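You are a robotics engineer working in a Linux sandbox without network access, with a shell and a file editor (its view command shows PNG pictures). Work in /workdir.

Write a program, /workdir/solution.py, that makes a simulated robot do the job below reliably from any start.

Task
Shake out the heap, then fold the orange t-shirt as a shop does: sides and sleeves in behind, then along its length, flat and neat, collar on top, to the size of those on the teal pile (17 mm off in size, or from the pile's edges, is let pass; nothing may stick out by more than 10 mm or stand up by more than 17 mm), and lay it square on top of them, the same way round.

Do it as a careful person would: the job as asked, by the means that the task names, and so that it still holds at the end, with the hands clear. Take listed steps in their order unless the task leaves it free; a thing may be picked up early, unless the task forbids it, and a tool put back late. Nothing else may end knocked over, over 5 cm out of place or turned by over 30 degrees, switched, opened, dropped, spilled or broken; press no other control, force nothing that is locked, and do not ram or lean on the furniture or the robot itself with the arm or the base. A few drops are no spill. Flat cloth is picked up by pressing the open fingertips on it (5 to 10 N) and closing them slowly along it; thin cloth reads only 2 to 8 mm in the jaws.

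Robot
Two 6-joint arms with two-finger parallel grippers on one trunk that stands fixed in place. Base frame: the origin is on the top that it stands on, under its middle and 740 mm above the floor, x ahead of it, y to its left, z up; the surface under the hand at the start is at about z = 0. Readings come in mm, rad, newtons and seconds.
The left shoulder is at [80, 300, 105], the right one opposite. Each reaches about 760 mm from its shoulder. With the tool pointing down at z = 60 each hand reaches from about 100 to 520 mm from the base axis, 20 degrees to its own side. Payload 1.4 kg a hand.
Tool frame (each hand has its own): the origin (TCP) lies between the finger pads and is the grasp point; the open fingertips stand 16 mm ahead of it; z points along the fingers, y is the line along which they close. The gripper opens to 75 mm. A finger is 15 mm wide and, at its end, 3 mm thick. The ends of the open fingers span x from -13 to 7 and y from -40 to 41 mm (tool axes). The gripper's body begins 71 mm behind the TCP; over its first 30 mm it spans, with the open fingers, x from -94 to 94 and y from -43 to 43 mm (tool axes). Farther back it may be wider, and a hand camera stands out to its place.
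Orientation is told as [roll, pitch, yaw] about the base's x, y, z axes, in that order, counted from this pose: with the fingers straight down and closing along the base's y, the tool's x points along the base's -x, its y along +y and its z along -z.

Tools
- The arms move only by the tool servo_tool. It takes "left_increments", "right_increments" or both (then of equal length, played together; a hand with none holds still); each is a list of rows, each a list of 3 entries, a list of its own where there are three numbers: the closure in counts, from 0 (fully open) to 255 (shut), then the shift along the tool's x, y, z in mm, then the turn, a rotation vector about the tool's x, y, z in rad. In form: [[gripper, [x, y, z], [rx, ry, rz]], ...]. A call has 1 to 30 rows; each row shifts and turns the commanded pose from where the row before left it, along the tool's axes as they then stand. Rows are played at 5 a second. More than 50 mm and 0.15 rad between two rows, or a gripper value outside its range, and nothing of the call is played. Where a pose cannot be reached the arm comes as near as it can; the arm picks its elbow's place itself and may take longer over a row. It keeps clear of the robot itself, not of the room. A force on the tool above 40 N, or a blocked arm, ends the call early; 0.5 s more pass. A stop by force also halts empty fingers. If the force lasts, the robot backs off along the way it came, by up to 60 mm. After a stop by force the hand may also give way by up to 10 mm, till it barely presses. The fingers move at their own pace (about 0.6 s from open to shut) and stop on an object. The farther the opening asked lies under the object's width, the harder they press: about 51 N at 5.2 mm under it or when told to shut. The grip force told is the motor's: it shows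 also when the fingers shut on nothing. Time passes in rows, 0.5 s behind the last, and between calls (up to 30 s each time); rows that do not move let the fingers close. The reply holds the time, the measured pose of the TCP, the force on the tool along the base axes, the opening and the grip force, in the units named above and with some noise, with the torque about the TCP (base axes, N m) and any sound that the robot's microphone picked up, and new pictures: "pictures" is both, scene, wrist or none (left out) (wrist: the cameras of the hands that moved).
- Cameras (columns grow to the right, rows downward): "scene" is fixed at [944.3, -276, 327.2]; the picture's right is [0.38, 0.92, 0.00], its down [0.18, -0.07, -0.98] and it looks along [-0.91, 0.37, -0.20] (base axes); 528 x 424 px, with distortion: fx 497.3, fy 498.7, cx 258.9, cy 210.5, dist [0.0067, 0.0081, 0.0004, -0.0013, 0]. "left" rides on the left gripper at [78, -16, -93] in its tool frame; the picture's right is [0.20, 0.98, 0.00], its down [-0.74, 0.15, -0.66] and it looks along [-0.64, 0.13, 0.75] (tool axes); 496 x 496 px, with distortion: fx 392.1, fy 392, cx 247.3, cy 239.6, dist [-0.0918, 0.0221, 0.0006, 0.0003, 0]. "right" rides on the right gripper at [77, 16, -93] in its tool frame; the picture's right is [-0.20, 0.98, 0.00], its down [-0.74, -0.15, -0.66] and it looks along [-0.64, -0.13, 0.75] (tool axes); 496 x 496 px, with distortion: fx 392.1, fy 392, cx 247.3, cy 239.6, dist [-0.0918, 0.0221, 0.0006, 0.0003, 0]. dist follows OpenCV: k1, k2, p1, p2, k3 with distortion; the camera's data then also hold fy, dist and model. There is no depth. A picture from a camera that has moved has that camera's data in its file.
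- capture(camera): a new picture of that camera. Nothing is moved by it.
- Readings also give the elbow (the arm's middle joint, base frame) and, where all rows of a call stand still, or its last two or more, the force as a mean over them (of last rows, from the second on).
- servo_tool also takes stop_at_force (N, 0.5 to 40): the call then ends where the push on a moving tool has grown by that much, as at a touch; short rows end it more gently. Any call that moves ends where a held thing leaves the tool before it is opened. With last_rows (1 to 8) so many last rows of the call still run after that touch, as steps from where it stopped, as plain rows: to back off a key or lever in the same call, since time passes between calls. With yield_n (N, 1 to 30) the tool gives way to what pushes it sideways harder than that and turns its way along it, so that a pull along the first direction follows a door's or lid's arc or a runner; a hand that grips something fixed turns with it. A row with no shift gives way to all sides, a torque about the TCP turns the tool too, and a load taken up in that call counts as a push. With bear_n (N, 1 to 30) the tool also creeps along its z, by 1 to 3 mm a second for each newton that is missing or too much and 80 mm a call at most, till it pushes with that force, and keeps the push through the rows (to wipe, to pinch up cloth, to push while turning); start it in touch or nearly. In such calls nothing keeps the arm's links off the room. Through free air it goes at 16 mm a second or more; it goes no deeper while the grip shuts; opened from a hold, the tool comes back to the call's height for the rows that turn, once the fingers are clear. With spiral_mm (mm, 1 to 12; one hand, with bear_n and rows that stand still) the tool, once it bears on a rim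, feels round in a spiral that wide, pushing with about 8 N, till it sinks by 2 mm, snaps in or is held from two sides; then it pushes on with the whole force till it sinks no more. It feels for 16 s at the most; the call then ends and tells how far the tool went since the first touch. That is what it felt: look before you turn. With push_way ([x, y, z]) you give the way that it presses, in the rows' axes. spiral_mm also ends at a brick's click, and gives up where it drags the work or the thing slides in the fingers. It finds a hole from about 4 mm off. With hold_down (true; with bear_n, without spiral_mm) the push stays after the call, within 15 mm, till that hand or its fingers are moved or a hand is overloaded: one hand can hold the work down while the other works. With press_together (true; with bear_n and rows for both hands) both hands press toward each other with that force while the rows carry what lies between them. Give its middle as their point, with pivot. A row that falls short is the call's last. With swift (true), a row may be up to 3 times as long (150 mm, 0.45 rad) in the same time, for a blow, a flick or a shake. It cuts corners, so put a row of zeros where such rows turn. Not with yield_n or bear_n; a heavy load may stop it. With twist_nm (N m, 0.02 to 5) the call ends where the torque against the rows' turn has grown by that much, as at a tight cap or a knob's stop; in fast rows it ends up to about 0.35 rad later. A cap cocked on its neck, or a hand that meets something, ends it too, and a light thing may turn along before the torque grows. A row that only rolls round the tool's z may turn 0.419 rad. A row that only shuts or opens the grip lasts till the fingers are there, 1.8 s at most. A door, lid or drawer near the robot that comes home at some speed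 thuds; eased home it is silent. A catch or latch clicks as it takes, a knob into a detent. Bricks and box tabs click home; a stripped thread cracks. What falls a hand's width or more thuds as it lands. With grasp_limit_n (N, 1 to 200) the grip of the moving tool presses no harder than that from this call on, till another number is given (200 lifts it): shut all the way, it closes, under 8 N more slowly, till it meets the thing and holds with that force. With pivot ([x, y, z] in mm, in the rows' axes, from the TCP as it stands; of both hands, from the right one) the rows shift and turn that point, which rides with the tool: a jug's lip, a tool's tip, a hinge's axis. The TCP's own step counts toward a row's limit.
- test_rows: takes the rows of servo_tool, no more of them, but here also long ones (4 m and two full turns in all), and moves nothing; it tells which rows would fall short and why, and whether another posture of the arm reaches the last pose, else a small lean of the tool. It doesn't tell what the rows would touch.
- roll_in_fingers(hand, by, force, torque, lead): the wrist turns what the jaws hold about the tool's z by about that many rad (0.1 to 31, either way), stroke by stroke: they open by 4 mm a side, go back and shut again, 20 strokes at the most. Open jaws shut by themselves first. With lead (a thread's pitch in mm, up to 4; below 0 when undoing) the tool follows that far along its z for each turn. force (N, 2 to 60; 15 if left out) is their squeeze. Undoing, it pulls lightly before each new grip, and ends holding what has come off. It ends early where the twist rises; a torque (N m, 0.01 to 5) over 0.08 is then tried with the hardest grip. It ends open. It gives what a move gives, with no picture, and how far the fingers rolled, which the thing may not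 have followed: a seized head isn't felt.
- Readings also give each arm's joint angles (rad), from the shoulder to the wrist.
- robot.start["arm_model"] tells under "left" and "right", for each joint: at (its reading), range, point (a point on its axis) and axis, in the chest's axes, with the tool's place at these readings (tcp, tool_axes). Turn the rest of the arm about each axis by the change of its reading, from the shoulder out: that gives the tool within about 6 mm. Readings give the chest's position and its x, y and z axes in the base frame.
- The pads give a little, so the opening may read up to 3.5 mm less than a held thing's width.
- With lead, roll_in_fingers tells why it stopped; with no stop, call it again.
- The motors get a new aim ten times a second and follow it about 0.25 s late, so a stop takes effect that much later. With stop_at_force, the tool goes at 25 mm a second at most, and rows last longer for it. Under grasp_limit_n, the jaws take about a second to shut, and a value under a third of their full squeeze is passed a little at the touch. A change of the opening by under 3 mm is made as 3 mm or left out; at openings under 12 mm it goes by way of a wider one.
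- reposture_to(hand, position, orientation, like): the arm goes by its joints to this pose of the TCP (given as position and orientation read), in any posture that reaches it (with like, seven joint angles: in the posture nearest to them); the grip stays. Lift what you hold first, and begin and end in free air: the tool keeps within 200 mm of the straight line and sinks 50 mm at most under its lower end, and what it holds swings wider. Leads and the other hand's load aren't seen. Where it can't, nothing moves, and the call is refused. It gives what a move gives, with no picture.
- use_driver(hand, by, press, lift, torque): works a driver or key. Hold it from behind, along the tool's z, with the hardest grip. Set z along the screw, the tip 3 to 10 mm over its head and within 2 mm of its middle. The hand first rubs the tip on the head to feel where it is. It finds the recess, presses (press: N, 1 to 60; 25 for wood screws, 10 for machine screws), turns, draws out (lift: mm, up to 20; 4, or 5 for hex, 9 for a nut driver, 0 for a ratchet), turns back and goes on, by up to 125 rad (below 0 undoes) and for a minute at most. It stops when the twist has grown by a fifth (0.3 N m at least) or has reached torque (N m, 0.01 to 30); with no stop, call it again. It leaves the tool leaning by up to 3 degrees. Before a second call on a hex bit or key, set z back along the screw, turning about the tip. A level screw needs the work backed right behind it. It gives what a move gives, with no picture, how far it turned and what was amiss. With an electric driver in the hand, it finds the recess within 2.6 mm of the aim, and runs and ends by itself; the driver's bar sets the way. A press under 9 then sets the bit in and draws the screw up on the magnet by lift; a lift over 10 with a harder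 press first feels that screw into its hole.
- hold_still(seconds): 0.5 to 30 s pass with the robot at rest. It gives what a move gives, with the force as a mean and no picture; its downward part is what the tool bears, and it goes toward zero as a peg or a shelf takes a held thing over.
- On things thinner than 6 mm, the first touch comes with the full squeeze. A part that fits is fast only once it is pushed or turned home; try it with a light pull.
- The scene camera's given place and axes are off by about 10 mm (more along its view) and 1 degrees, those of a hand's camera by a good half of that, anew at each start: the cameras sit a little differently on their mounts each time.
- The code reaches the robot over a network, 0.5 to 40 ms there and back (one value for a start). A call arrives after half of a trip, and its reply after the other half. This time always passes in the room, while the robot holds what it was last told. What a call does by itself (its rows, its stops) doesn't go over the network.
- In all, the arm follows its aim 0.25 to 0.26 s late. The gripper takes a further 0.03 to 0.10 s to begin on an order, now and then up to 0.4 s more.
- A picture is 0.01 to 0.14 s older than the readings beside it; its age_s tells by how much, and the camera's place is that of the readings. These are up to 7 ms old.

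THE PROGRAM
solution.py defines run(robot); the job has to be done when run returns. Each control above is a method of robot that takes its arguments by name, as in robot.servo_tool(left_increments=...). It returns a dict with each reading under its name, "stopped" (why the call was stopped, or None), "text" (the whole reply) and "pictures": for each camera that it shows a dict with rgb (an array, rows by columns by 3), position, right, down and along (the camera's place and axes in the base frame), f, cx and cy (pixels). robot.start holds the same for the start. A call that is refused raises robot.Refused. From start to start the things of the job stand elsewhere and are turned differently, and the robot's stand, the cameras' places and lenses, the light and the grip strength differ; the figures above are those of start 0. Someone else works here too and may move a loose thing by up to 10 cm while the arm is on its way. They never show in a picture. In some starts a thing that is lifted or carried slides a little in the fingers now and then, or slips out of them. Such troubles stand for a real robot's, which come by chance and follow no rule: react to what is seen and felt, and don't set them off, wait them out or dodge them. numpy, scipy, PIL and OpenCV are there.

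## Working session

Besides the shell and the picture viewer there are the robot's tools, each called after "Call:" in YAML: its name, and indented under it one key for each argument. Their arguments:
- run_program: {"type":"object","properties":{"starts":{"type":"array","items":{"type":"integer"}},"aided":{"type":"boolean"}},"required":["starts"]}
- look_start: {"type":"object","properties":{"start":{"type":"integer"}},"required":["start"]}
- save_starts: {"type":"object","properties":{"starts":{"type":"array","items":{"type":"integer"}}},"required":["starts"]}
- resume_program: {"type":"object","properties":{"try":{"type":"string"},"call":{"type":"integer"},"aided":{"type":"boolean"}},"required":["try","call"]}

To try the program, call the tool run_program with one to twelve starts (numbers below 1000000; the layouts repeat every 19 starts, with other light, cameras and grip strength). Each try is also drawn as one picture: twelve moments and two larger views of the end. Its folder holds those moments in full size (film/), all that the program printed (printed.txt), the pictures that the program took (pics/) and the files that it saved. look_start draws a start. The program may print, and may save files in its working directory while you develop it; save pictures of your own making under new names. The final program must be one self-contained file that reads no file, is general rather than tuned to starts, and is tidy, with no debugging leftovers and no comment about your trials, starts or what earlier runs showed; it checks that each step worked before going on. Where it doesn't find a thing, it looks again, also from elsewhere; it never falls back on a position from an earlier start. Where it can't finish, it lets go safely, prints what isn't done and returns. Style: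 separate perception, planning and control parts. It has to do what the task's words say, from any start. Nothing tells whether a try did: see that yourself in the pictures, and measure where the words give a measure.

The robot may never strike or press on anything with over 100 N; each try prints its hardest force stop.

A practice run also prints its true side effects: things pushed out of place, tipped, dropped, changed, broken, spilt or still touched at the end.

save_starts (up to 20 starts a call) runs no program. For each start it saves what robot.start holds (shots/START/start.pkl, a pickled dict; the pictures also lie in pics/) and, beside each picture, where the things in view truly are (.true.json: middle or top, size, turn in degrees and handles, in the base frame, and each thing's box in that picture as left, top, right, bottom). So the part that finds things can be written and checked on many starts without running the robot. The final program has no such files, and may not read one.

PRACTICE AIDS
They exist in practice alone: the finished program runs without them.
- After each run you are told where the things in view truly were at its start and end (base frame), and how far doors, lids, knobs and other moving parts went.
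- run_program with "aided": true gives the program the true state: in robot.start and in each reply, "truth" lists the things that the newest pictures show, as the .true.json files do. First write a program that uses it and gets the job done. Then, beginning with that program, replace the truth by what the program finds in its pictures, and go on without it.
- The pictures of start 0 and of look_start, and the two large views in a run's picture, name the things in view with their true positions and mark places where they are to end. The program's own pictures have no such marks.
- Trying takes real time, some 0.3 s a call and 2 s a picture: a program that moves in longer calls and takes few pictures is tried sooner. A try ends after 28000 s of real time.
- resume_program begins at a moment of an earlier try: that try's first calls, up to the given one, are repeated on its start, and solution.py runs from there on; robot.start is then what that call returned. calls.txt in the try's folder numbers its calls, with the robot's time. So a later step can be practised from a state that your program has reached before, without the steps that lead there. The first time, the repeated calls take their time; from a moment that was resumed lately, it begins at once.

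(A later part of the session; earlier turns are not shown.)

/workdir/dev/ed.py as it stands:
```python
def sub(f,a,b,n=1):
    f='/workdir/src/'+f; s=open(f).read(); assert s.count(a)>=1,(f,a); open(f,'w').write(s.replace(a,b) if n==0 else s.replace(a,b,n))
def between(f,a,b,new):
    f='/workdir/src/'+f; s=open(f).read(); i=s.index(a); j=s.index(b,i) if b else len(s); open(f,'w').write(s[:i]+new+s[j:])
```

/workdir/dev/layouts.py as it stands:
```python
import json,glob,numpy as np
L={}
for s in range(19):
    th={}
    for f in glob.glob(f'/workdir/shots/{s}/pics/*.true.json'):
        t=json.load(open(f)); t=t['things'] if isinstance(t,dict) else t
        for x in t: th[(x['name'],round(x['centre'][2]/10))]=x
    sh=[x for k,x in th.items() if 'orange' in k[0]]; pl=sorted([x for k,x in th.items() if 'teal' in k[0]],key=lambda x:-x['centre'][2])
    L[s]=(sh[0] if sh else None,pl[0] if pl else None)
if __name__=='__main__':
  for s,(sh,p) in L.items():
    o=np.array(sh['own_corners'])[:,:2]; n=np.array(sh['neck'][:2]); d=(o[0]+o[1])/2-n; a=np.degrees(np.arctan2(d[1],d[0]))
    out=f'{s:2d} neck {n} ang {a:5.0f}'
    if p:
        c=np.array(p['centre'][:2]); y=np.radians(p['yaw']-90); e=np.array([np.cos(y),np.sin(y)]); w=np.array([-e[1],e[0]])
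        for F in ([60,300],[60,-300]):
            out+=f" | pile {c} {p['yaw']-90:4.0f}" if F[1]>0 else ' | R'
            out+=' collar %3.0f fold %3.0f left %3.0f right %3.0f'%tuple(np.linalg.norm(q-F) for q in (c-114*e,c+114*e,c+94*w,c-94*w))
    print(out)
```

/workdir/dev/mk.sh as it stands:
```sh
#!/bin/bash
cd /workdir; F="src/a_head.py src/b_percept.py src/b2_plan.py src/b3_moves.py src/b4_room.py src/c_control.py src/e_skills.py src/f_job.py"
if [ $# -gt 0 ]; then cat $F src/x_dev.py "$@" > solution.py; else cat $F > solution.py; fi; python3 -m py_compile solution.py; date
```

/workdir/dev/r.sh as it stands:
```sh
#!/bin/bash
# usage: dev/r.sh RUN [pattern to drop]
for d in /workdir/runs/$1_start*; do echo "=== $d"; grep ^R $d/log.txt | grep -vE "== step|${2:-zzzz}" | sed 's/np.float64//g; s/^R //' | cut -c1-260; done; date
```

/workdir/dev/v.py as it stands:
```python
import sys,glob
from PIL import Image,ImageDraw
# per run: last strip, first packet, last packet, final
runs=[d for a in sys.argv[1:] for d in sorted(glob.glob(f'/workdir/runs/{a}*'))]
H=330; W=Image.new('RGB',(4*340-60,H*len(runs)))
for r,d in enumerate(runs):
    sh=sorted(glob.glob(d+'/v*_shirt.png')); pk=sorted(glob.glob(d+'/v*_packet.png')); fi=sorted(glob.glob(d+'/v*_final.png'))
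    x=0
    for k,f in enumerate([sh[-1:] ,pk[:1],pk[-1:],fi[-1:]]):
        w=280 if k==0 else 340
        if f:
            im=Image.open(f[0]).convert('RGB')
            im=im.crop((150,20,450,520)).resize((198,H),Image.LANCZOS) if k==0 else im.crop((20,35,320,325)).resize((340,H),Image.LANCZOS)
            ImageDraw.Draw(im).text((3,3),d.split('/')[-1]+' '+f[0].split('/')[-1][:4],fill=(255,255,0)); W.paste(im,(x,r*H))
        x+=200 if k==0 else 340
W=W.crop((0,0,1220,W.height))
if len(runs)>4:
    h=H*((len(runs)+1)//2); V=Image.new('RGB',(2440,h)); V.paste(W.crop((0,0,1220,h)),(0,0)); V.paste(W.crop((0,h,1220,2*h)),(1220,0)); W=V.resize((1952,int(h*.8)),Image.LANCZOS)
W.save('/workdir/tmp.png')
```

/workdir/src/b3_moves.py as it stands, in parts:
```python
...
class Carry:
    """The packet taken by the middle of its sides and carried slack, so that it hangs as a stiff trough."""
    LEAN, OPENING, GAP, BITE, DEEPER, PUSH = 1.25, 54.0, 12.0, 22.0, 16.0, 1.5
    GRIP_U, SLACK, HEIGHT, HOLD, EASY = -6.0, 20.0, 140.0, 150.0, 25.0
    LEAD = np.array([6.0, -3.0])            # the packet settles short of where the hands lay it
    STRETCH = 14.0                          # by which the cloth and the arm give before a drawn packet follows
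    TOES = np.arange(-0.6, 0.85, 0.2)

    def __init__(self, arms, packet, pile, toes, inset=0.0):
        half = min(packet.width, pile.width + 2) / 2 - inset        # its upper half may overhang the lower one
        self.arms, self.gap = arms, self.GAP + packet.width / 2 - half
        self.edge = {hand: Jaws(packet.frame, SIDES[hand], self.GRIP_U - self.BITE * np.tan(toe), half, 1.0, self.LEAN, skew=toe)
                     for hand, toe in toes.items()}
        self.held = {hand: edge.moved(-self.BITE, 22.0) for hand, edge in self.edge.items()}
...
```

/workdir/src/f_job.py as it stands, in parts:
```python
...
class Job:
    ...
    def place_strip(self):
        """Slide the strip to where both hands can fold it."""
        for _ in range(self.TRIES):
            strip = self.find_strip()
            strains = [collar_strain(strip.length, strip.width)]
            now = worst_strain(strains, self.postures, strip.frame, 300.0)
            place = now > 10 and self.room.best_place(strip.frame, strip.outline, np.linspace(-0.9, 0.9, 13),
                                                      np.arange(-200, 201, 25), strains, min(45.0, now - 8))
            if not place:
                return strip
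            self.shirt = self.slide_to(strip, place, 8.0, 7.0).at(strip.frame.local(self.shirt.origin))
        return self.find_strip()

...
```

```bash
cd /workdir && dev/r.sh 040 'plan|slide|pinch|pile|height|shirt own|packet own|sleeve' | cut -c1-230
```

```text
=== /workdir/runs/040_start0
variant (185.0, 2.0, 1.0) (1.5, 16.0)
shirt 18 (89,52,-0.20) [] 
shirt 64 (90,54,-0.21) [-1, 1] [(-84, 86), (-84, 88), (-85, 84), (-87, 84), (-87, 86), (-88, 86), (-85, 86)]
strip (295,10,-0.22) 438x172
  nip 69 True [3.5, 3.0]
packet 86 (428,-20,2.92) 222x189
packet 97 (427,-22,2.91) 222x194
packet 112 (397,35,5.52) 227x192
packet 128 (397,36,5.51) 227x195
  scoop 133 True [7.8, 7.7] {'left': (0.8000000000000002), 'right': (1.1102230246251565e-16)}
FINAL box u -114.5 103.0 v -96.0 103.5 rect [-5.  3.] [200. 217.] 0.8 sides [(-91, 96), (-93, 97), (-91, 100), (-93, 102), (-96, 103), (-82, 97)] ends [(-104, 100), (-101, 103), (-102, 98)]
  final own [[-65, -70, 46], [-57, 66, 43], [4, -24, 49], [65, -90, 44]] neck [-98.  -3.] top 79.0 open 0.27
=== /workdir/runs/040_start1
variant (120.0, 2.0, 2.0) (1.5, 16.0)
shirt 18 (101,-96,0.05) [] 
shirt 41 (114,-37,0.03) [] 
shirt 85 (113,-36,0.01) [-1, 1] [(-82, 92), (-84, 90), (-86, 88), (-88, 86), (-88, 88), (-88, 90), (-86, 92)]
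strip (325,-31,0.00) 436x172
  nip 90 True [2.7, 3.1]
packet 105 (465,-34,3.20) 221x184
packet 116 (464,-34,3.19) 220x184
packet 130 (411,-57,5.67) 224x185
packet 146 (411,-56,5.67) 224x184
  scoop 151 True [5.1, 7.1] {'left': (0.8000000000000002), 'right': (1.1102230246251565e-16)}
packet 167 (408,-56,5.65) 221x190
  scoop 172 True [5.8, 8.2] {'left': (0.8000000000000002), 'right': (1.1102230246251565e-16)}
FINAL box u -117.5 107.5 v -99.0 90.0 rect [-5. -4.] [189. 225.] 0.0 sides [(-93, 90), (-99, 90), (-97, 90), (-99, 90), (-94, 87), (-93, 82)] ends [(-111, 106), (-104, 107), (-102, 103)]
  final own [[-70, -73, 48], [-64, 65, 47], [-22, -55, 60], [30, -6, 46]] neck [-104.   -7.] top 70.0 open 0.27
=== /workdir/runs/040_start12
variant (120.0, 2.0, 2.0) (1.5, 16.0)
shirt 21 (94,14,-0.11) [] 
shirt 64 (88,27,-0.16) [-1, 1] [(-86, 92), (-88, 90), (-87, 90), (-89, 86), (-87, 86), (-87, 88), (-84, 86)]
strip (299,-7,-0.17) 434x180
  nip 69 True [2.9, 2.7]
packet 88 (434,-31,3.05) 223x189
packet 99 (429,-36,3.00) 219x188
packet 114 (402,42,5.55) 220x190
packet 130 (403,42,5.55) 218x190
  scoop 135 True [7.1, 8.3] {'left': (0.8000000000000002), 'right': (1.1102230246251565e-16)}
FINAL box u -114.5 110.5 v -90.0 109.5 rect [-4. 11.] [193. 224.] -3.0 sides [(-73, 106), (-81, 108), (-84, 106), (-85, 106), (-85, 102), (-90, 93)] ends [(-99, 98), (-99, 107), (-113, 110)]
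  final own [[-54, -55, 47], [-73, 65, 47], [-29, -34, 66], [28, 8, 47]] neck [-103.   13.] top 72.0 open 0.27
TROUBLE Trouble('the shirt does not lie square') 
=== /workdir/runs/040_start15
variant (120.0, 2.0, 2.0) (0.5, 16.0)
shirt 20 (85,-58,0.08) [] 
shirt 64 (83,-61,0.07) [-1, 1] [(-84, 86), (-84, 86), (-84, 86), (-84, 84), (-83, 84), (-85, 84), (-83, 86)]
strip (292,-45,0.06) 436x172
  nip 69 True [3.1, 2.7]
packet 80 (432,-37,3.23) 220x180
packet 91 (432,-39,3.21) 222x184
packet 106 (404,12,5.87) 222x183
packet 122 (405,13,5.87) 221x185
  scoop 127 True [6.2, 7.4] {'left': (0.20000000000000007), 'right': (0.4)}
FINAL box u -116.0 109.0 v -96.0 100.5 rect [-4.  0.] [192. 221.] -3.2 sides [(-82, 100), (-88, 99), (-93, 96), (-96, 93), (-96, 88), (-93, 84)] ends [(-105, 97), (-101, 106), (-101, 109)]
  final own [[-68, -58, 47], [-49, 75, 48], [-38, -43, 64], [41, -18, 48]] neck [-103.    2.] top 74.0 open 0.27
=== /workdir/runs/040_start19
variant (85.0, 2.5, 2.5) (0.5, 16.0)
shirt 18 (90,52,-0.20) [] 
shirt 64 (92,54,-0.21) [-1, 1] [(-86, 92), (-88, 88), (-86, 88), (-90, 84), (-90, 86), (-85, 86), (-83, 86)]
strip (296,9,-0.22) 438x178
  nip 69 True [2.9, 3.1]
packet 80 (435,-24,2.96) 223x178
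packet 91 (433,-25,2.96) 218x181
packet 106 (410,30,5.56) 220x182
packet 120 (411,31,5.56) 220x184
  scoop 125 True [6.0, 8.3] {'left': (0.8000000000000002), 'right': (1.1102230246251565e-16)}
FINAL box u -111.5 110.5 v -96.0 99.0 rect [1. 5.] [195. 221.] 2.7 sides [(-94, 99), (-94, 97), (-91, 96), (-90, 97), (-85, 94), (-85, 91)] ends [(-98, 106), (-98, 109), (-104, 109)]
  final own [[-68, -75, 46], [-64, 62, 47], [-26, -51, 62], [13, 18, 48]] neck [-99.  -0.] top 71.0 open 0.27
=== /workdir/runs/040_start21
variant (85.0, 2.5, 2.5) (2.5, 4.0)
shirt 23 (85,-33,0.03) [] 
shirt 69 (76,-26,0.01) [-1, 1] [(-84, 88), (-84, 86), (-84, 86), (-82, 82), (-84, 82), (-86, 82), (-82, 81)]
strip (291,-24,0.01) 434x172
  nip 74 True [3.0, 3.0]
packet 85 (431,-23,3.17) 218x178
packet 96 (430,-24,3.17) 216x180
packet 111 (404,13,5.54) 218x181
packet 125 (404,14,5.54) 216x180
  scoop 130 True [4.6, 6.9] {'left': (0.8000000000000002), 'right': (1.1102230246251565e-16)}
packet 147 (400,15,5.59) 217x185
  scoop 152 True [6.4, 8.2] {'left': (0.8000000000000002), 'right': (1.1102230246251565e-16)}
FINAL box u -113.0 107.5 v -99.0 90.0 rect [-3. -5.] [189. 220.] 0.0 sides [(-94, 87), (-97, 88), (-99, 88), (-97, 88), (-90, 85), (-87, 84)] ends [(-101, 107), (-99, 107), (-105, 106)]
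  final own [[-66, -74, 47], [-67, 64, 48], [-21, -55, 61], [25, 2, 46]] neck [-99.  -8.] top 72.0 open 0.26
=== /workdir/runs/040_start24
variant (185.0, 2.0, 1.0) (1.5, 16.0)
shirt 23 (74,2,0.04) [] 
shirt 66 (71,6,0.02) [-1, 1] [(-86, 86), (-86, 86), (-85, 86), (-87, 84), (-87, 88), (-87, 90), (-81, 88)]
strip (284,10,0.02) 438x174
  nip 71 True [3.1, 2.9]
packet 82 (422,12,3.19) 218x186
packet 93 (422,15,3.21) 221x187
packet 107 (393,20,5.70) 218x185
packet 121 (394,20,5.70) 218x186
  scoop 126 True [8.2, 7.3] {'left': (0.4), 'right': (1.1102230246251565e-16)}
FINAL box u -114.5 109.0 v -96.0 96.0 rect [-3.  0.] [192. 224.] 0.0 sides [(-88, 90), (-93, 93), (-94, 94), (-96, 96), (-94, 96), (-91, 87)] ends [(-105, 101), (-104, 109), (-104, 109)]
  final own [[-78, -69, 47], [-64, 75, 49], [-6, -11, 47], [4, -77, 56]] neck [-101.   -7.] top 74.0 open 0.27
=== /workdir/runs/040_start3
variant (85.0, 2.5, 2.5) (1.5, 16.0)
shirt 22 (257,-502,0.79) [] 
shirt 41 (267,-501,0.79) [] 
shirt 87 (259,-488,0.72) [-1, 1] [(-78, 82), (-78, 82), (-76, 82), (-74, 80), (-72, 82), (-68, 84), (-62, 86)]
strip (410,-349,0.74) 432x160
shirt 102 (141,-317,0.15) [-1, 1] [(-74, 86), (-76, 84), (-74, 82), (-74, 78), (-75, 78), (-74, 77), (-70, 78)]
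strip (353,-284,0.14) 434x162
TROUBLE Trouble('the arms cannot reach') 
=== /workdir/runs/040_start4
variant (185.0, 2.0, 1.0) (0.5, 16.0)
shirt 23 (89,-33,0.01) [] 
shirt 67 (88,-36,0.01) [-1, 1] [(-84, 90), (-84, 88), (-84, 86), (-82, 82), (-81, 82), (-83, 82), (-79, 82)]
strip (298,-34,-0.00) 436x172
  nip 72 True [3.8, 3.2]
packet 83 (437,-36,3.13) 215x177
packet 92 (437,-37,3.12) 220x182
packet 105 (389,27,5.59) 219x181
packet 119 (389,28,5.58) 220x180
  scoop 124 True [6.4, 6.7] {'left': (0.8000000000000002), 'right': (-0.39999999999999997)}
FINAL box u -105.5 115.0 v -94.5 102.0 rect [-1.  1.] [191. 219.] -5.7 sides [(-84, 102), (-87, 100), (-91, 99), (-90, 97), (-93, 88), (-93, 76)] ends [(-99, 94), (-93, 107), (-101, 115)]
  final own [[-71, -61, 47], [-71, 77, 48], [-8, 42, 52], [14, -45, 54]] neck [-95.   3.] top 77.0 open 0.26
=== /workdir/runs/040_start7
variant (85.0, 2.5, 2.5) (1.5, 16.0)
shirt 24 (75,35,-0.09) [] 
shirt 70 (73,51,-0.13) [-1, 1] [(-84, 90), (-84, 88), (-86, 86), (-90, 84), (-88, 86), (-86, 86), (-79, 86)]
strip (281,23,-0.14) 438x172
  nip 75 True [2.7, 3.1]
packet 92 (420,0,3.05) 220x184
packet 103 (418,3,3.07) 220x186
packet 117 (398,64,5.47) 218x185
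packet 131 (398,64,5.47) 216x186
  scoop 136 True [7.4, 8.2] {'left': (0.8000000000000002), 'right': (1.1102230246251565e-16)}
FINAL box u -110.0 101.5 v -97.5 94.5 rect [-7. -4.] [190. 212.] -3.1 sides [(-88, 93), (-93, 93), (-97, 91), (-96, 90), (-94, 84), (-93, 81)] ends [(-101, 88), (-95, 97), (-99, 101)]
  final own [[-48, -64, 47], [-68, 59, 43], [-28, -55, 68], [25, 9, 50]] neck [-92.  -5.] top 77.0 open 0.25
=== /workdir/runs/040_start8
variant (185.0, 2.0, 1.0) (2.5, 4.0)
shirt 21 (99,29,-0.16) [] 
shirt 66 (98,31,-0.18) [-1, 1] [(-84, 86), (-86, 88), (-84, 84), (-88, 84), (-87, 85), (-85, 86), (-84, 86)]
strip (306,-6,-0.19) 436x172
  nip 71 True [3.9, 3.5]
packet 85 (446,-33,2.97) 219x180
packet 96 (443,-35,2.95) 219x182
packet 108 (413,-34,5.59) 220x182
packet 122 (412,-33,5.60) 218x183
  scoop 127 True [6.7, 7.6] {'left': (0.8000000000000002), 'right': (1.1102230246251565e-16)}
FINAL box u -113.0 109.0 v -97.5 97.5 rect [ 0. -1.] [197. 219.] 4.4 sides [(-96, 88), (-94, 91), (-93, 94), (-93, 97), (-94, 93), (-90, 88)] ends [(-95, 106), (-96, 109), (-102, 104)]
  final own [[-52, -61, 45], [-82, 57, 47], [21, -26, 47], [29, -99, 42]] neck [-95. -13.] top 74.0 open 0.26
=== /workdir/runs/040_start9
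variant (120.0, 2.0, 2.0) (2.5, 4.0)
shirt 20 (76,22,-0.08) [] 
shirt 37 (76,6,-0.06) [] 
shirt 85 (73,18,-0.11) [-1, 1] [(-84, 86), (-86, 86), (-84, 86), (-90, 84), (-90, 86), (-88, 86), (-88, 88)]
strip (284,-5,-0.12) 437x170
  nip 90 True [3.0, 3.1]
packet 103 (421,-20,3.05) 223x178
packet 114 (421,-21,3.01) 221x182
packet 129 (420,5,6.11) 225x178
packet 145 (421,5,6.11) 224x180
  scoop 150 True [6.4, 7.2] {'left': (0.20000000000000007), 'right': (0.4)}
FINAL box u -116.0 112.0 v -94.5 97.5 rect [-1.  2.] [191. 228.] -0.8 sides [(-84, 93), (-93, 97), (-91, 96), (-93, 93), (-93, 90), (-94, 82)] ends [(-104, 106), (-104, 112), (-105, 112)]
  final own [[-58, -67, 47], [-69, 58, 47], [-30, -57, 64], [29, 12, 46]] neck [-105.   -0.] top 72.0 open 0.28
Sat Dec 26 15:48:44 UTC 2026
```

```bash
cd /workdir && python3 dev/v.py 040 && ls runs/040_start1/ && cat runs/040_start1/pics/*.true.json 2>/dev/null | head -c 1500; cat shots/0/pics/000_scene.true.json | head -c 2500
```

```text
calls.txt
film
film.png
final.pkl
h192.pkl
h192.png
log.txt
pics
pile.pkl
printed.txt
solution.py
state1.pkl
state2.pkl
state3.pkl
state4.pkl
state5.pkl
state6.pkl
state7.pkl
v018_shirt.png
v041_shirt.png
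v085_shirt.png
v105_packet.png
v116_packet.png
v130_packet.png
v146_packet.png
v167_packet.png
v193_final.png
v_pile.png
{"time_s": 0.0, "things": [{"name": "orange t-shirt", "centre": [287.0, 12.0, 2.0], "corners": [[547.0, 129.0, 2.0], [225.0, 282.0, 3.0], [124.0, -212.0, 3.0], [481.0, -197.0, 2.0]], "top_z": 8.0, "own_corners": [[547.0, 129.0, 2.0], [481.0, -197.0, 2.0], [124.0, -212.0, 3.0], [225.0, 282.0, 3.0]], "lies_open": 1.0, "neck": [88.0, 53.0, 2.0], "box": [103, 289, 462, 429]}, {"name": "folded teal t-shirt", "centre": [335.0, 462.0, 31.0], "size": [189.0, 229.0, 21.0], "yaw": 76.0, "tilt": 0, "foot_top_z": [21.0, 42.0], "box": [445, 275, 529, 325]}, {"name": "folded teal t-shirt", "centre": [326.0, 462.0, 10.0], "size": [189.0, 229.0, 21.0], "yaw": 74.0, "tilt": 0, "foot_top_z": [-2.0, 22.0], "box": [441, 286, 529, 335]}]}
```

View /workdir/tmp.png

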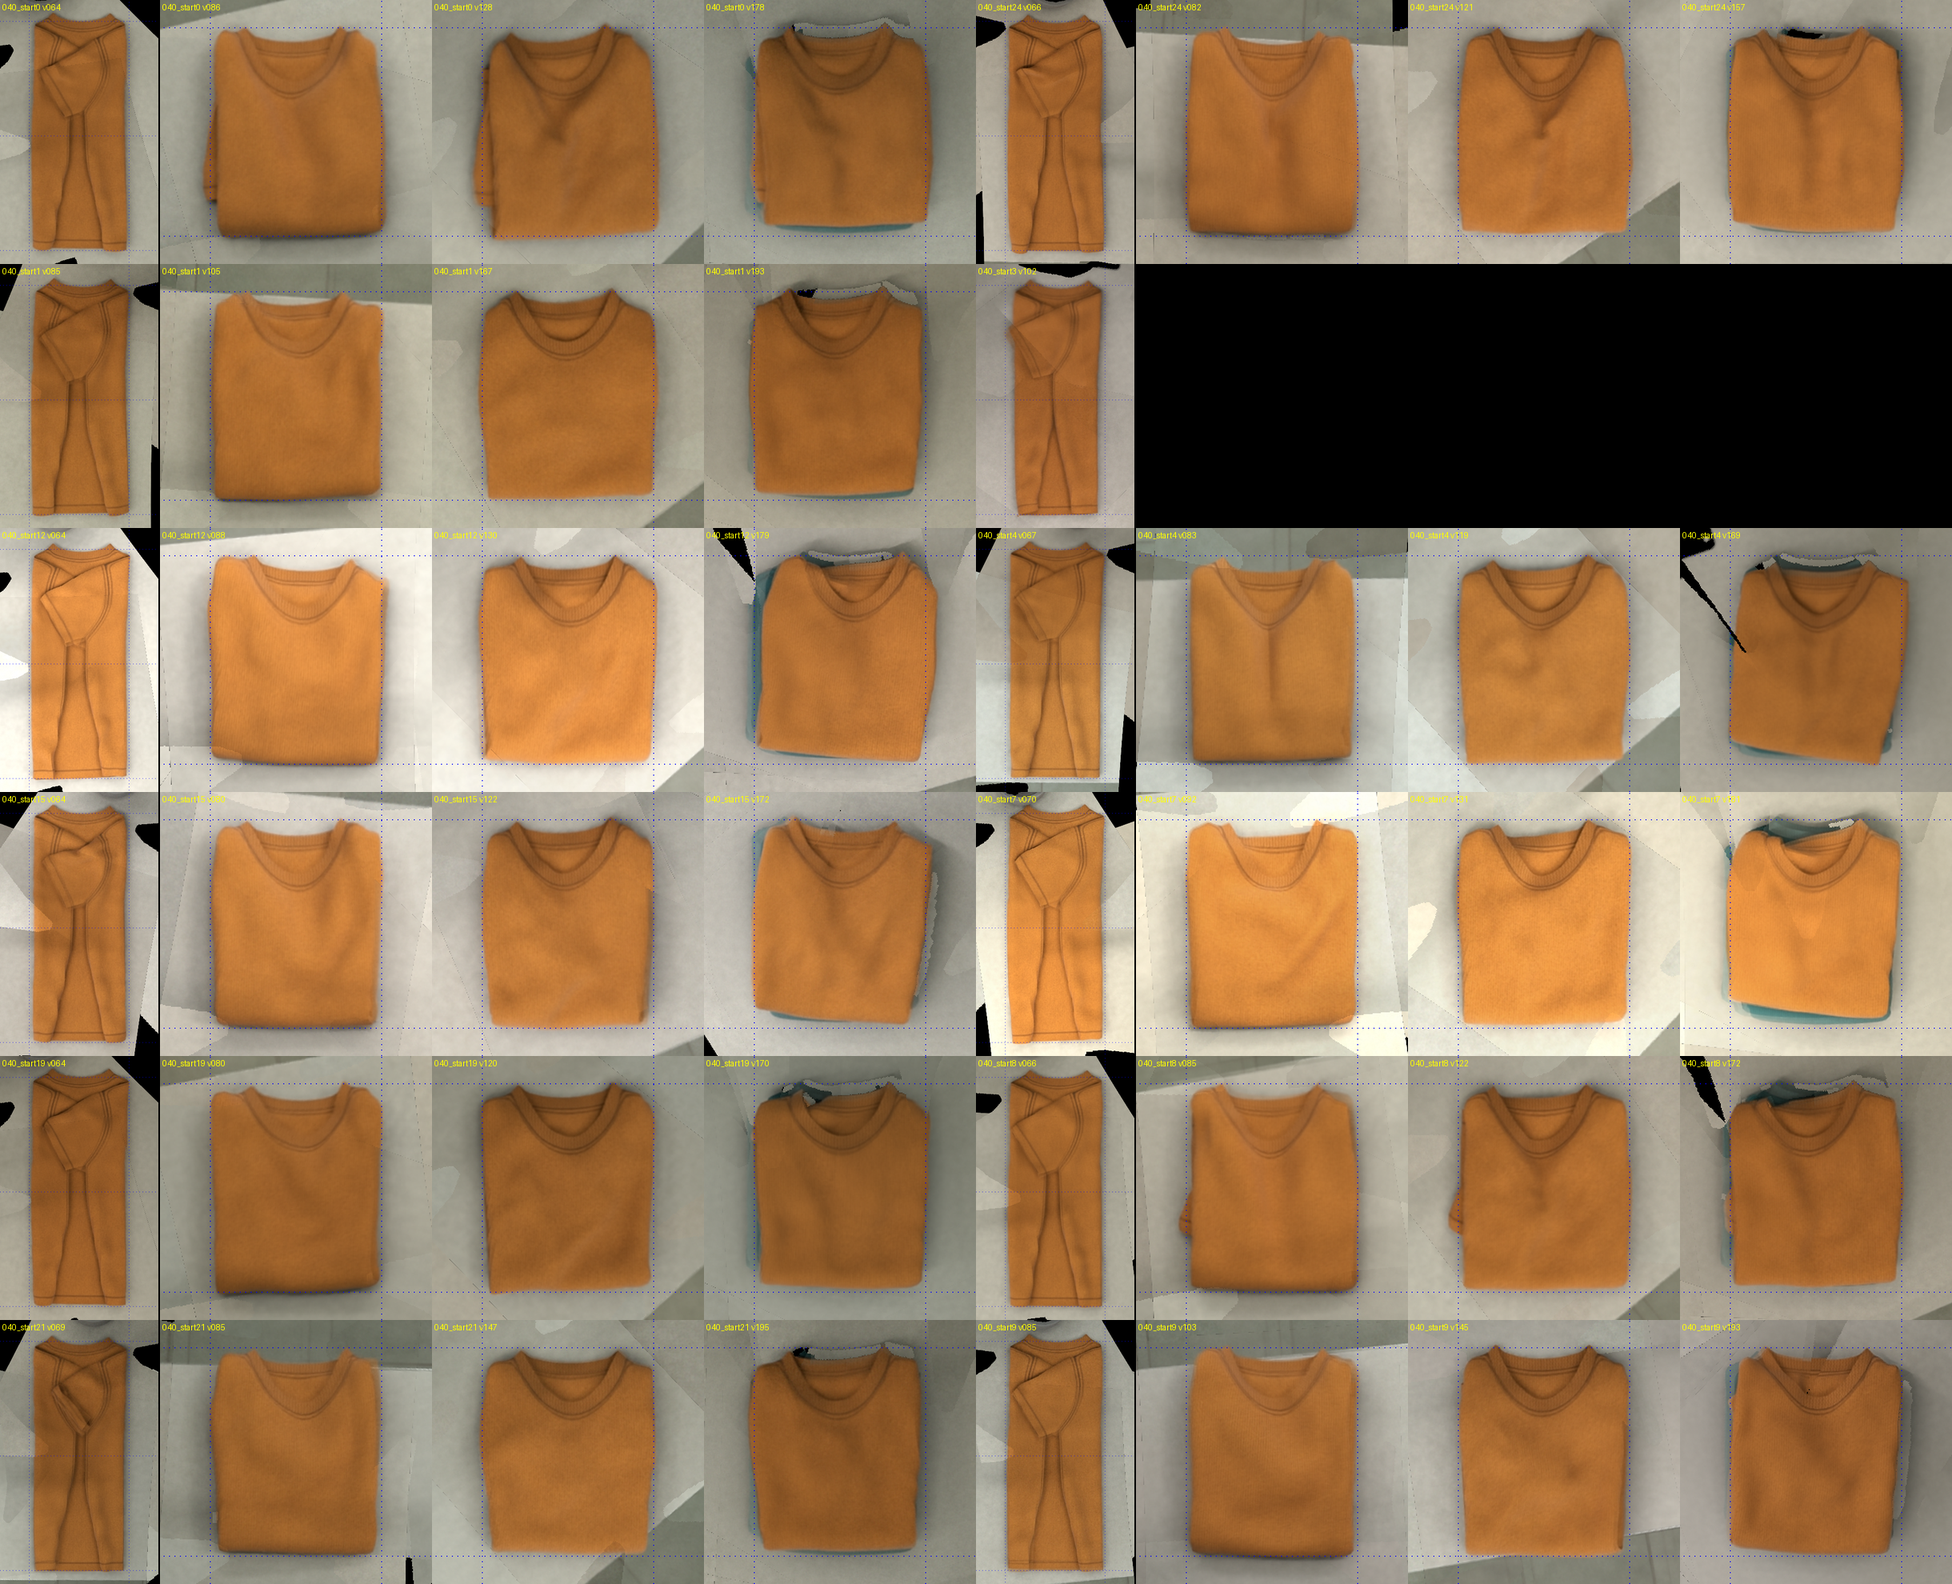

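```bash
cd /workdir && cat > /tmp/e.py <<'EOF'
exec(open('/workdir/dev/ed.py').read())
sub('b3_moves.py','STRETCH = 14.0 ','STRETCH = 6.0  ')
sub('f_job.py','min(45.0, now - 8)','min(60.0, now - 8)')
EOF
python3 /tmp/e.py; grep -n "STRETCH =" src/b3_moves.py; dev/mk.sh; python3 -m pyflakes solution.py 2>/dev/null | head
```

```text
154:    STRETCH = 6.0                           # by which the cloth and the arm give before a drawn packet follows
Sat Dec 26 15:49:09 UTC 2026
```

Call:
run_program:
  starts: [41,50,54,56,48,52,40,43,51,55,44,49]

```text
start 41: the program ran to its end; ended at 710 s after 268 calls; force stops 0; side effects: none; picture: runs/041_start41/film.png
truly, at the start (base frame, mm): orange t-shirt middle [399.0, -358.0, 2.0], its own corners (two of the hem, then the upper outer ends) [[443.0, -76.0, 2.0], [680.0, -310.0, 2.0], [498.0, -617.0, 3.0], [138.0, -262.0, 3.0]], the middle of its top edge [256.0, -502.0, 2.0], 100% lying open; folded teal t-shirt middle [250.0, 57.0, 31.0], turned 132.0 degrees; folded teal t-shirt middle [243.0, 50.0, 10.0], turned 130.0 degrees
truly, at the end (base frame, mm): orange t-shirt middle [258.0, 61.0, 55.0], its own corners (two of the hem, then the upper outer ends) [[244.0, -39.0, 48.0], [169.0, 48.0, 47.0], [259.0, 27.0, 52.0], [294.0, 81.0, 47.0]], the middle of its top edge [175.0, -11.0, 43.0], 26% lying open; folded teal t-shirt middle [250.0, 57.0, 31.0], turned 132.0 degrees; folded teal t-shirt middle [243.0, 50.0, 10.0], turned 130.0 degrees
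The shirt lies on the pile, 219 by 184 mm; its edges are at most 6 mm off the pile's.

start 50: the program ran to its end; ended at 490 s after 213 calls; force stops 0; side effects: none; picture: runs/041_start50/film.png
truly, at the start (base frame, mm): orange t-shirt middle [294.0, -8.0, 2.0], its own corners (two of the hem, then the upper outer ends) [[543.0, 131.0, 2.0], [505.0, -200.0, 2.0], [152.0, -246.0, 3.0], [208.0, 255.0, 3.0]], the middle of its top edge [92.0, 14.0, 2.0], 100% lying open; folded teal t-shirt middle [400.0, 511.0, 31.0], turned 73.0 degrees; folded teal t-shirt middle [390.0, 510.0, 10.0], turned 71.0 degrees
truly, at the end (base frame, mm): orange t-shirt middle [410.0, 506.0, 54.0], its own corners (two of the hem, then the upper outer ends) [[315.0, 470.0, 47.0], [345.0, 583.0, 47.0], [357.0, 484.0, 61.0], [423.0, 497.0, 47.0]], the middle of its top edge [304.0, 536.0, 43.0], 27% lying open; folded teal t-shirt middle [400.0, 511.0, 31.0], turned 73.0 degrees; folded teal t-shirt middle [390.0, 510.0, 10.0], turned 71.0 degrees
The shirt lies on the pile, 220 by 195 mm; its edges are at most 11 mm off the pile's.

start 54: the program ran to its end; ended at 717 s after 263 calls; force stops 0; side effects: none; picture: runs/041_start54/film.png
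truly, at the start (base frame, mm): orange t-shirt middle [463.0, -340.0, 2.0], its own corners (two of the hem, then the upper outer ends) [[446.0, -55.0, 2.0], [727.0, -233.0, 2.0], [614.0, -572.0, 3.0], [188.0, -301.0, 3.0]], the middle of its top edge [354.0, -511.0, 2.0], 100% lying open; folded teal t-shirt middle [219.0, 76.0, 31.0], turned 150.0 degrees; folded teal t-shirt middle [221.0, 60.0, 10.0], turned 147.0 degrees
truly, at the end (base frame, mm): orange t-shirt middle [221.0, 82.0, 55.0], its own corners (two of the hem, then the upper outer ends) [[227.0, -11.0, 48.0], [124.0, 55.0, 47.0], [240.0, 15.0, 64.0], [232.0, 117.0, 53.0]], the middle of its top edge [171.0, -21.0, 46.0], 26% lying open; folded teal t-shirt middle [219.0, 76.0, 31.0], turned 150.0 degrees; folded teal t-shirt middle [221.0, 60.0, 10.0], turned 147.0 degrees
The shirt lies on the pile, 228 by 194 mm; its edges are at most 15 mm off the pile's.

start 56: the program ran to its end; ended at 671 s after 230 calls; force stops 0; side effects: none; picture: runs/041_start56/film.png
truly, at the start (base frame, mm): orange t-shirt middle [458.0, -324.0, 2.0], its own corners (two of the hem, then the upper outer ends) [[452.0, -39.0, 2.0], [727.0, -227.0, 2.0], [601.0, -562.0, 3.0], [185.0, -276.0, 3.0]], the middle of its top edge [343.0, -491.0, 2.0], 100% lying open; folded teal t-shirt middle [215.0, 96.0, 31.0], turned 131.0 degrees; folded teal t-shirt middle [208.0, 89.0, 10.0], turned 128.0 degrees
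truly, at the end (base frame, mm): orange t-shirt middle [415.0, -157.0, 7.0], its own corners (two of the hem, then the upper outer ends) [[637.0, -147.0, 6.0], [615.0, -247.0, 6.0], [294.0, -78.0, 5.0], [287.0, -202.0, 31.0]], the middle of its top edge [223.0, -109.0, 2.0], 48% lying open; folded teal t-shirt middle [220.0, 104.0, 31.0], turned 131.0 degrees; folded teal t-shirt middle [210.0, 96.0, 10.0], turned 129.0 degrees
Stopped: the shoulders could not be taken. Not done: folding the shirt along its length; turning it the same way round as the pile; laying it on the pile; flattening it square on the pile.

start 48: the program ran to its end; ended at 595 s after 272 calls; force stops 0; side effects: none; picture: runs/041_start48/film.png
truly, at the start (base frame, mm): orange t-shirt middle [295.0, -71.0, 2.0], its own corners (two of the hem, then the upper outer ends) [[497.0, 131.0, 2.0], [550.0, -198.0, 2.0], [222.0, -339.0, 3.0], [141.0, 159.0, 3.0]], the middle of its top edge [95.0, -104.0, 2.0], 100% lying open; folded teal t-shirt middle [302.0, 387.0, 31.0], turned 63.0 degrees; folded teal t-shirt middle [293.0, 383.0, 10.0], turned 61.0 degrees
truly, at the end (base frame, mm): orange t-shirt middle [303.0, 389.0, 54.0], its own corners (two of the hem, then the upper outer ends) [[201.0, 363.0, 48.0], [257.0, 487.0, 47.0], [244.0, 348.0, 60.0], [308.0, 413.0, 46.0]], the middle of its top edge [200.0, 425.0, 43.0], 27% lying open; folded teal t-shirt middle [302.0, 387.0, 31.0], turned 63.0 degrees; folded teal t-shirt middle [293.0, 383.0, 10.0], turned 61.0 degrees
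The shirt lies on the pile, 222 by 196 mm; its edges are at most 15 mm off the pile's.

start 52: the program ran to its end; ended at 518 s after 227 calls; force stops 0; side effects: none; picture: runs/041_start52/film.png
truly, at the start (base frame, mm): orange t-shirt middle [334.0, -156.0, 2.0], its own corners (two of the hem, then the upper outer ends) [[558.0, 21.0, 2.0], [573.0, -312.0, 2.0], [231.0, -414.0, 3.0], [208.0, 91.0, 3.0]], the middle of its top edge [131.0, -165.0, 2.0], 100% lying open; folded teal t-shirt middle [386.0, 287.0, 31.0], turned 98.0 degrees; folded teal t-shirt middle [375.0, 277.0, 10.0], turned 95.0 degrees
truly, at the end (base frame, mm): orange t-shirt middle [399.0, 279.0, 53.0], its own corners (two of the hem, then the upper outer ends) [[315.0, 232.0, 48.0], [326.0, 327.0, 47.0], [382.0, 221.0, 56.0], [413.0, 291.0, 47.0]], the middle of its top edge [285.0, 265.0, 43.0], 27% lying open; folded teal t-shirt middle [386.0, 287.0, 31.0], turned 98.0 degrees; folded teal t-shirt middle [375.0, 277.0, 10.0], turned 95.0 degrees
The shirt lies on the pile, 228 by 189 mm; its edges are at most 9 mm off the pile's.

start 40: the program ran to its end; ended at 499 s after 223 calls; force stops 0; side effects: none; picture: runs/041_start40/film.png
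truly, at the start (base frame, mm): orange t-shirt middle [288.0, -26.0, 2.0], its own corners (two of the hem, then the upper outer ends) [[514.0, 147.0, 2.0], [524.0, -186.0, 2.0], [181.0, -282.0, 3.0], [166.0, 223.0, 3.0]], the middle of its top edge [85.0, -32.0, 2.0], 100% lying open; folded teal t-shirt middle [337.0, 416.0, 31.0], turned 76.0 degrees; folded teal t-shirt middle [328.0, 416.0, 10.0], turned 73.0 degrees
truly, at the end (base frame, mm): orange t-shirt middle [342.0, 411.0, 55.0], its own corners (two of the hem, then the upper outer ends) [[261.0, 361.0, 47.0], [288.0, 492.0, 47.0], [284.0, 371.0, 63.0], [362.0, 426.0, 48.0]], the middle of its top edge [230.0, 435.0, 43.0], 27% lying open; folded teal t-shirt middle [337.0, 416.0, 31.0], turned 76.0 degrees; folded teal t-shirt middle [328.0, 416.0, 10.0], turned 73.0 degrees
The shirt lies on the pile, 220 by 189 mm; its edges are at most 7 mm off the pile's.

start 43: the program ran to its end; ended at 465 s after 213 calls; force stops 0; side effects: none; picture: runs/041_start43/film.png
truly, at the start (base frame, mm): orange t-shirt middle [277.0, 8.0, 2.0], its own corners (two of the hem, then the upper outer ends) [[502.0, 183.0, 2.0], [514.0, -150.0, 2.0], [171.0, -249.0, 3.0], [153.0, 256.0, 3.0]], the middle of its top edge [74.0, 0.0, 2.0], 100% lying open; folded teal t-shirt middle [352.0, 366.0, 31.0], turned 92.0 degrees; folded teal t-shirt middle [342.0, 361.0, 10.0], turned 90.0 degrees
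truly, at the end (base frame, mm): orange t-shirt middle [361.0, 365.0, 54.0], its own corners (two of the hem, then the upper outer ends) [[299.0, 297.0, 50.0], [284.0, 430.0, 48.0], [321.0, 318.0, 64.0], [367.0, 389.0, 46.0]], the middle of its top edge [248.0, 364.0, 43.0], 27% lying open; folded teal t-shirt middle [352.0, 366.0, 31.0], turned 92.0 degrees; folded teal t-shirt middle [342.0, 361.0, 10.0], turned 90.0 degrees
The shirt lies on the pile, 231 by 195 mm; its edges are at most 12 mm off the pile's.

start 51: the program ran to its end; ended at 497 s after 233 calls; force stops 0; side effects: none; picture: runs/041_start51/film.png
truly, at the start (base frame, mm): orange t-shirt middle [304.0, -64.0, 2.0], its own corners (two of the hem, then the upper outer ends) [[549.0, 81.0, 2.0], [520.0, -251.0, 2.0], [167.0, -306.0, 3.0], [212.0, 197.0, 3.0]], the middle of its top edge [102.0, -46.0, 2.0], 100% lying open; folded teal t-shirt middle [292.0, 377.0, 31.0], turned 78.0 degrees; folded teal t-shirt middle [282.0, 378.0, 10.0], turned 75.0 degrees
truly, at the end (base frame, mm): orange t-shirt middle [300.0, 373.0, 54.0], its own corners (two of the hem, then the upper outer ends) [[213.0, 320.0, 48.0], [242.0, 455.0, 46.0], [244.0, 327.0, 60.0], [300.0, 404.0, 47.0]], the middle of its top edge [206.0, 392.0, 43.0], 27% lying open; folded teal t-shirt middle [292.0, 377.0, 31.0], turned 78.0 degrees; folded teal t-shirt middle [282.0, 378.0, 10.0], turned 75.0 degrees
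The shirt lies on the pile, 226 by 194 mm; its edges are at most 10 mm off the pile's.

start 55: the program ran to its end; ended at 533 s after 235 calls; force stops 1, the hardest at 40 N; side effects: none; picture: runs/041_start55/film.png
truly, at the start (base frame, mm): orange t-shirt middle [282.0, -1.0, 2.0], its own corners (two of the hem, then the upper outer ends) [[512.0, 167.0, 2.0], [515.0, -165.0, 2.0], [169.0, -254.0, 3.0], [165.0, 250.0, 3.0]], the middle of its top edge [79.0, -3.0, 2.0], 100% lying open; folded teal t-shirt middle [344.0, 417.0, 31.0], turned 72.0 degrees; folded teal t-shirt middle [335.0, 415.0, 10.0], turned 69.0 degrees
truly, at the end (base frame, mm): orange t-shirt middle [353.0, 407.0, 55.0], its own corners (two of the hem, then the upper outer ends) [[269.0, 361.0, 48.0], [305.0, 495.0, 47.0], [301.0, 374.0, 61.0], [370.0, 398.0, 59.0]], the middle of its top edge [246.0, 447.0, 43.0], 26% lying open; folded teal t-shirt middle [344.0, 417.0, 31.0], turned 72.0 degrees; folded teal t-shirt middle [335.0, 415.0, 10.0], turned 69.0 degrees
The shirt lies on the pile, 228 by 195 mm; its edges are at most 9 mm off the pile's.

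start 44: the program ran to its end; ended at 513 s after 236 calls; force stops 0; side effects: none; picture: runs/041_start44/film.png
truly, at the start (base frame, mm): orange t-shirt middle [297.0, -73.0, 2.0], its own corners (two of the hem, then the upper outer ends) [[528.0, 94.0, 2.0], [529.0, -239.0, 2.0], [183.0, -326.0, 3.0], [181.0, 179.0, 3.0]], the middle of its top edge [94.0, -74.0, 2.0], 100% lying open; folded teal t-shirt middle [396.0, 424.0, 31.0], turned 89.0 degrees; folded teal t-shirt middle [386.0, 422.0, 10.0], turned 87.0 degrees
truly, at the end (base frame, mm): orange t-shirt middle [405.0, 419.0, 54.0], its own corners (two of the hem, then the upper outer ends) [[331.0, 356.0, 47.0], [330.0, 486.0, 47.0], [365.0, 359.0, 61.0], [407.0, 443.0, 49.0]], the middle of its top edge [292.0, 429.0, 43.0], 26% lying open; folded teal t-shirt middle [396.0, 424.0, 31.0], turned 89.0 degrees; folded teal t-shirt middle [386.0, 422.0, 10.0], turned 87.0 degrees
The shirt lies on the pile, 225 by 186 mm; its edges are at most 11 mm off the pile's.

start 49: the program ran to its end; ended at 236 s after 120 calls; force stops 0; side effects: none; picture: runs/041_start49/film.png
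truly, at the start (base frame, mm): orange t-shirt middle [301.0, -87.0, 2.0], its own corners (two of the hem, then the upper outer ends) [[534.0, 78.0, 2.0], [531.0, -255.0, 2.0], [185.0, -338.0, 3.0], [188.0, 166.0, 3.0]], the middle of its top edge [98.0, -86.0, 2.0], 100% lying open; folded teal t-shirt middle [375.0, 354.0, 31.0], turned 110.0 degrees; folded teal t-shirt middle [367.0, 345.0, 10.0], turned 107.0 degrees
truly, at the end (base frame, mm): orange t-shirt middle [298.0, -89.0, 7.0], its own corners (two of the hem, then the upper outer ends) [[522.0, -27.0, 7.0], [509.0, -161.0, 6.0], [173.0, -33.0, 5.0], [183.0, -159.0, 21.0]], the middle of its top edge [100.0, -81.0, 2.0], 49% lying open; folded teal t-shirt middle [375.0, 354.0, 31.0], turned 110.0 degrees; folded teal t-shirt middle [367.0, 345.0, 10.0], turned 107.0 degrees
Stopped: the way was blocked. Not done: folding the shirt along its length; turning it the same way round as the pile; laying it on the pile; flattening it square on the pile.
```

```bash
cd /workdir; cp solution.py sol_v1_eligible.py; tail -12 runs/041_start49/calls.txt | cut -c1-400; echo; grep -n -i "stop\|force" runs/041_start55/calls.txt | cut -c1-400 | head; head -3 runs/041_start55/calls.txt | cut -c1-300; ls runs/041_start49 runs/041_start49/film
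```

```text
109 207.2 s servo_tool
110 209.7 s servo_tool
111 213.8 s servo_tool
112 214.5 s servo_tool
113 217.0 s servo_tool
114 219.4 s servo_tool
115 220.1 s servo_tool
116 222.7 s servo_tool
117 226.7 s servo_tool
118 227.4 s servo_tool
119 234.4 s servo_tool
120 235.7 s servo_tool

1 1.4 s servo_tool
2 4.5 s servo_tool
3 5.3 s servo_tool
runs/041_start49:
calls.txt
film
film.png
pics
printed.txt
solution.py

runs/041_start49/film:
00_0s.png
01_16s.png
02_30s.png
03_48s.png
04_65s.png
05_79s.png
06_97s.png
07_120s.png
08_148s.png
09_176s.png
10_201s.png
11_236s.png
```

View /workdir/runs/041_start49/film.png

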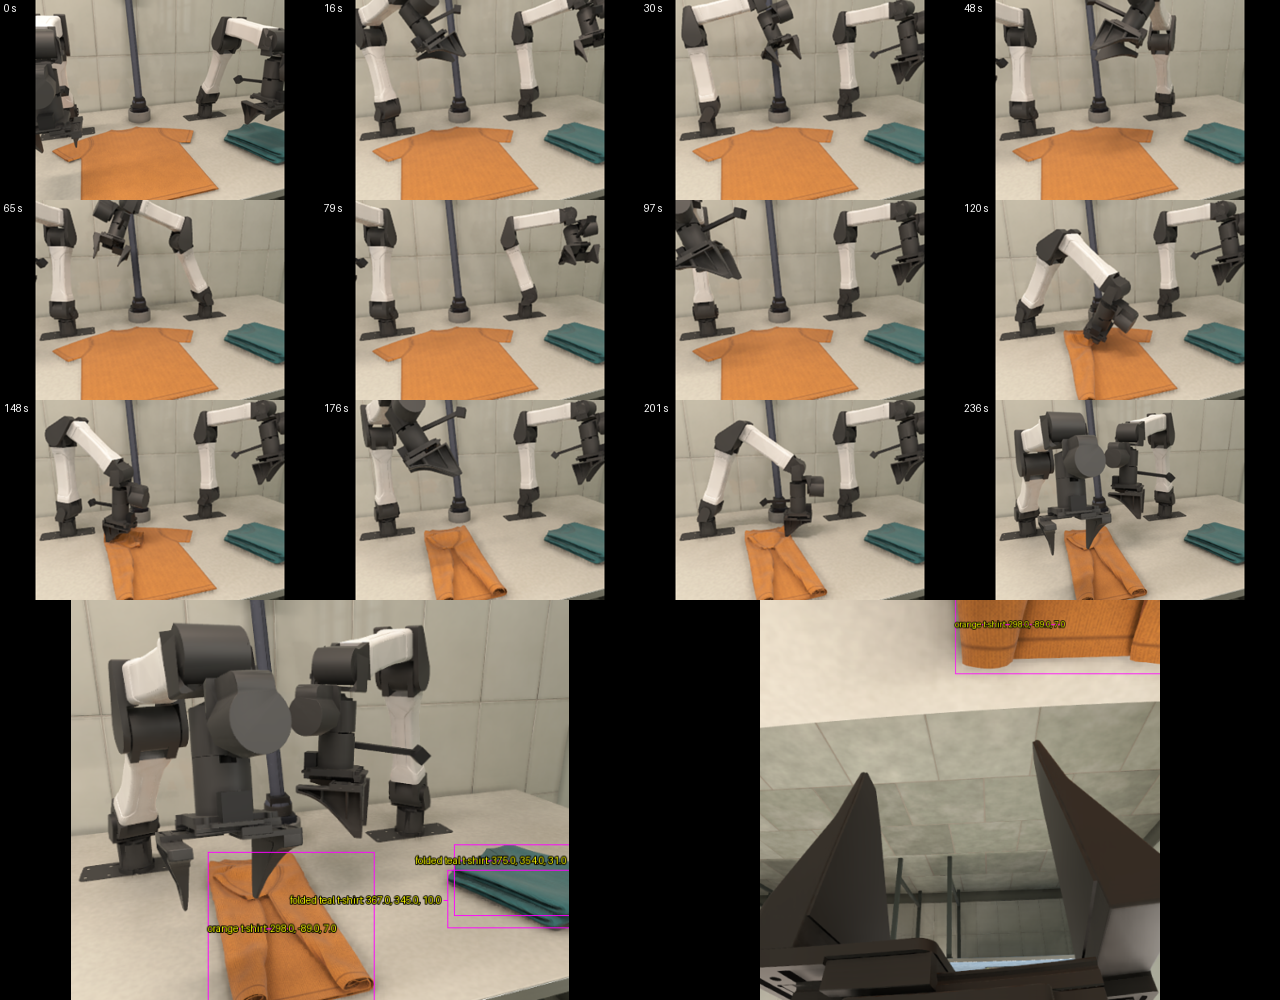

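View /workdir/runs/041_start56/film.png

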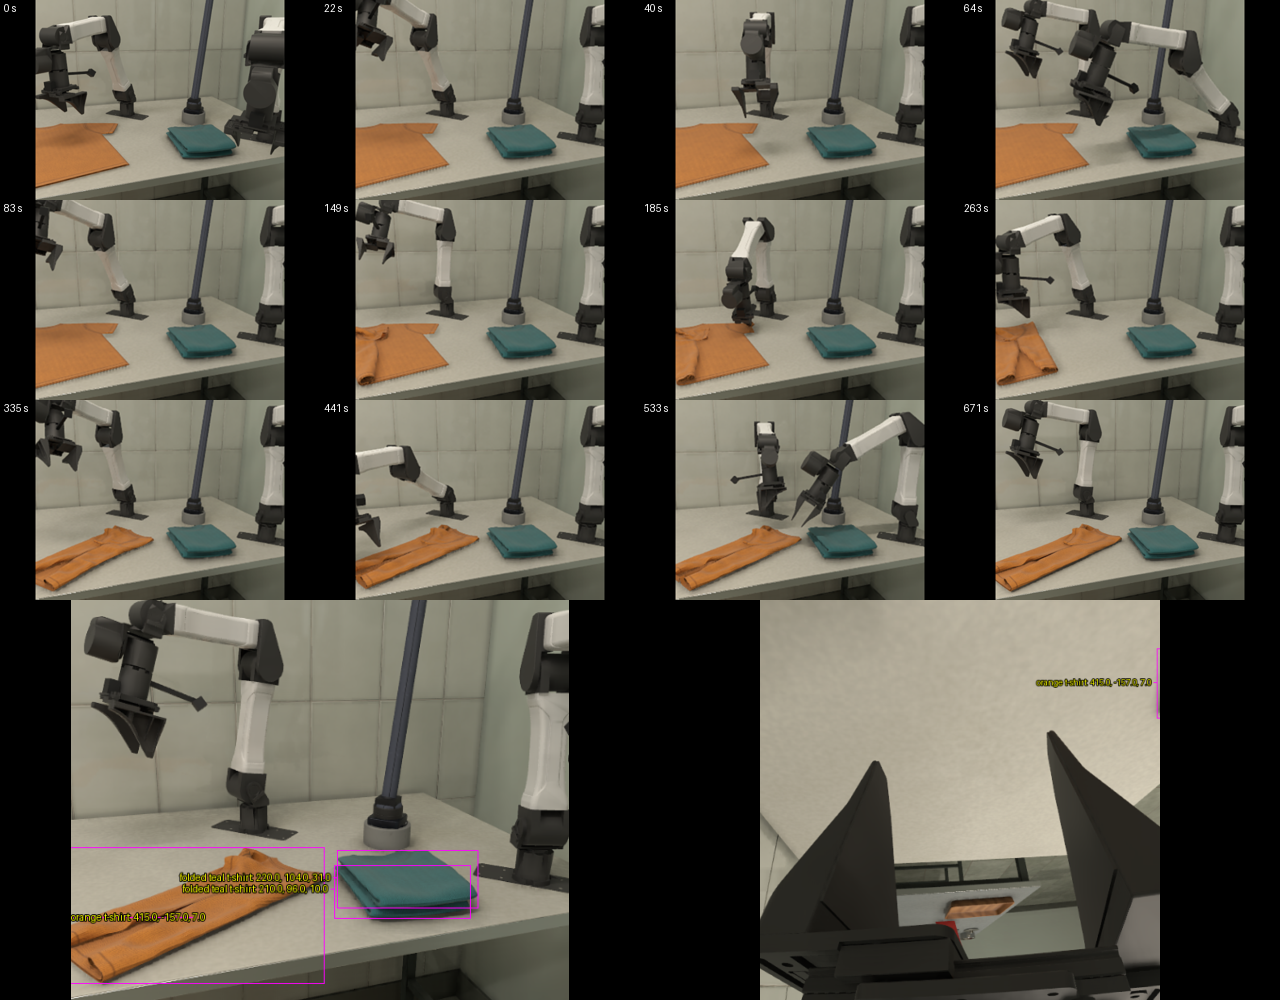

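```bash
cd /workdir && cat > solution.py <<'EOF'
def run(robot):
    print(robot.start["text"])
EOF
sed -n '100,120p' runs/041_start49/calls.txt | tr '\n' ';'
```

```text
100 176.1 s servo_tool;101 176.8 s servo_tool;102 179.2 s servo_tool;103 181.7 s servo_tool;104 182.4 s servo_tool;105 185.2 s servo_tool;106 187.7 s servo_tool;107 194.2 s servo_tool;108 200.7 s servo_tool;109 207.2 s servo_tool;110 209.7 s servo_tool;111 213.8 s servo_tool;112 214.5 s servo_tool;113 217.0 s servo_tool;114 219.4 s servo_tool;115 220.1 s servo_tool;116 222.7 s servo_tool;117 226.7 s servo_tool;118 227.4 s servo_tool;119 234.4 s servo_tool;120 235.7 s servo_tool;
```

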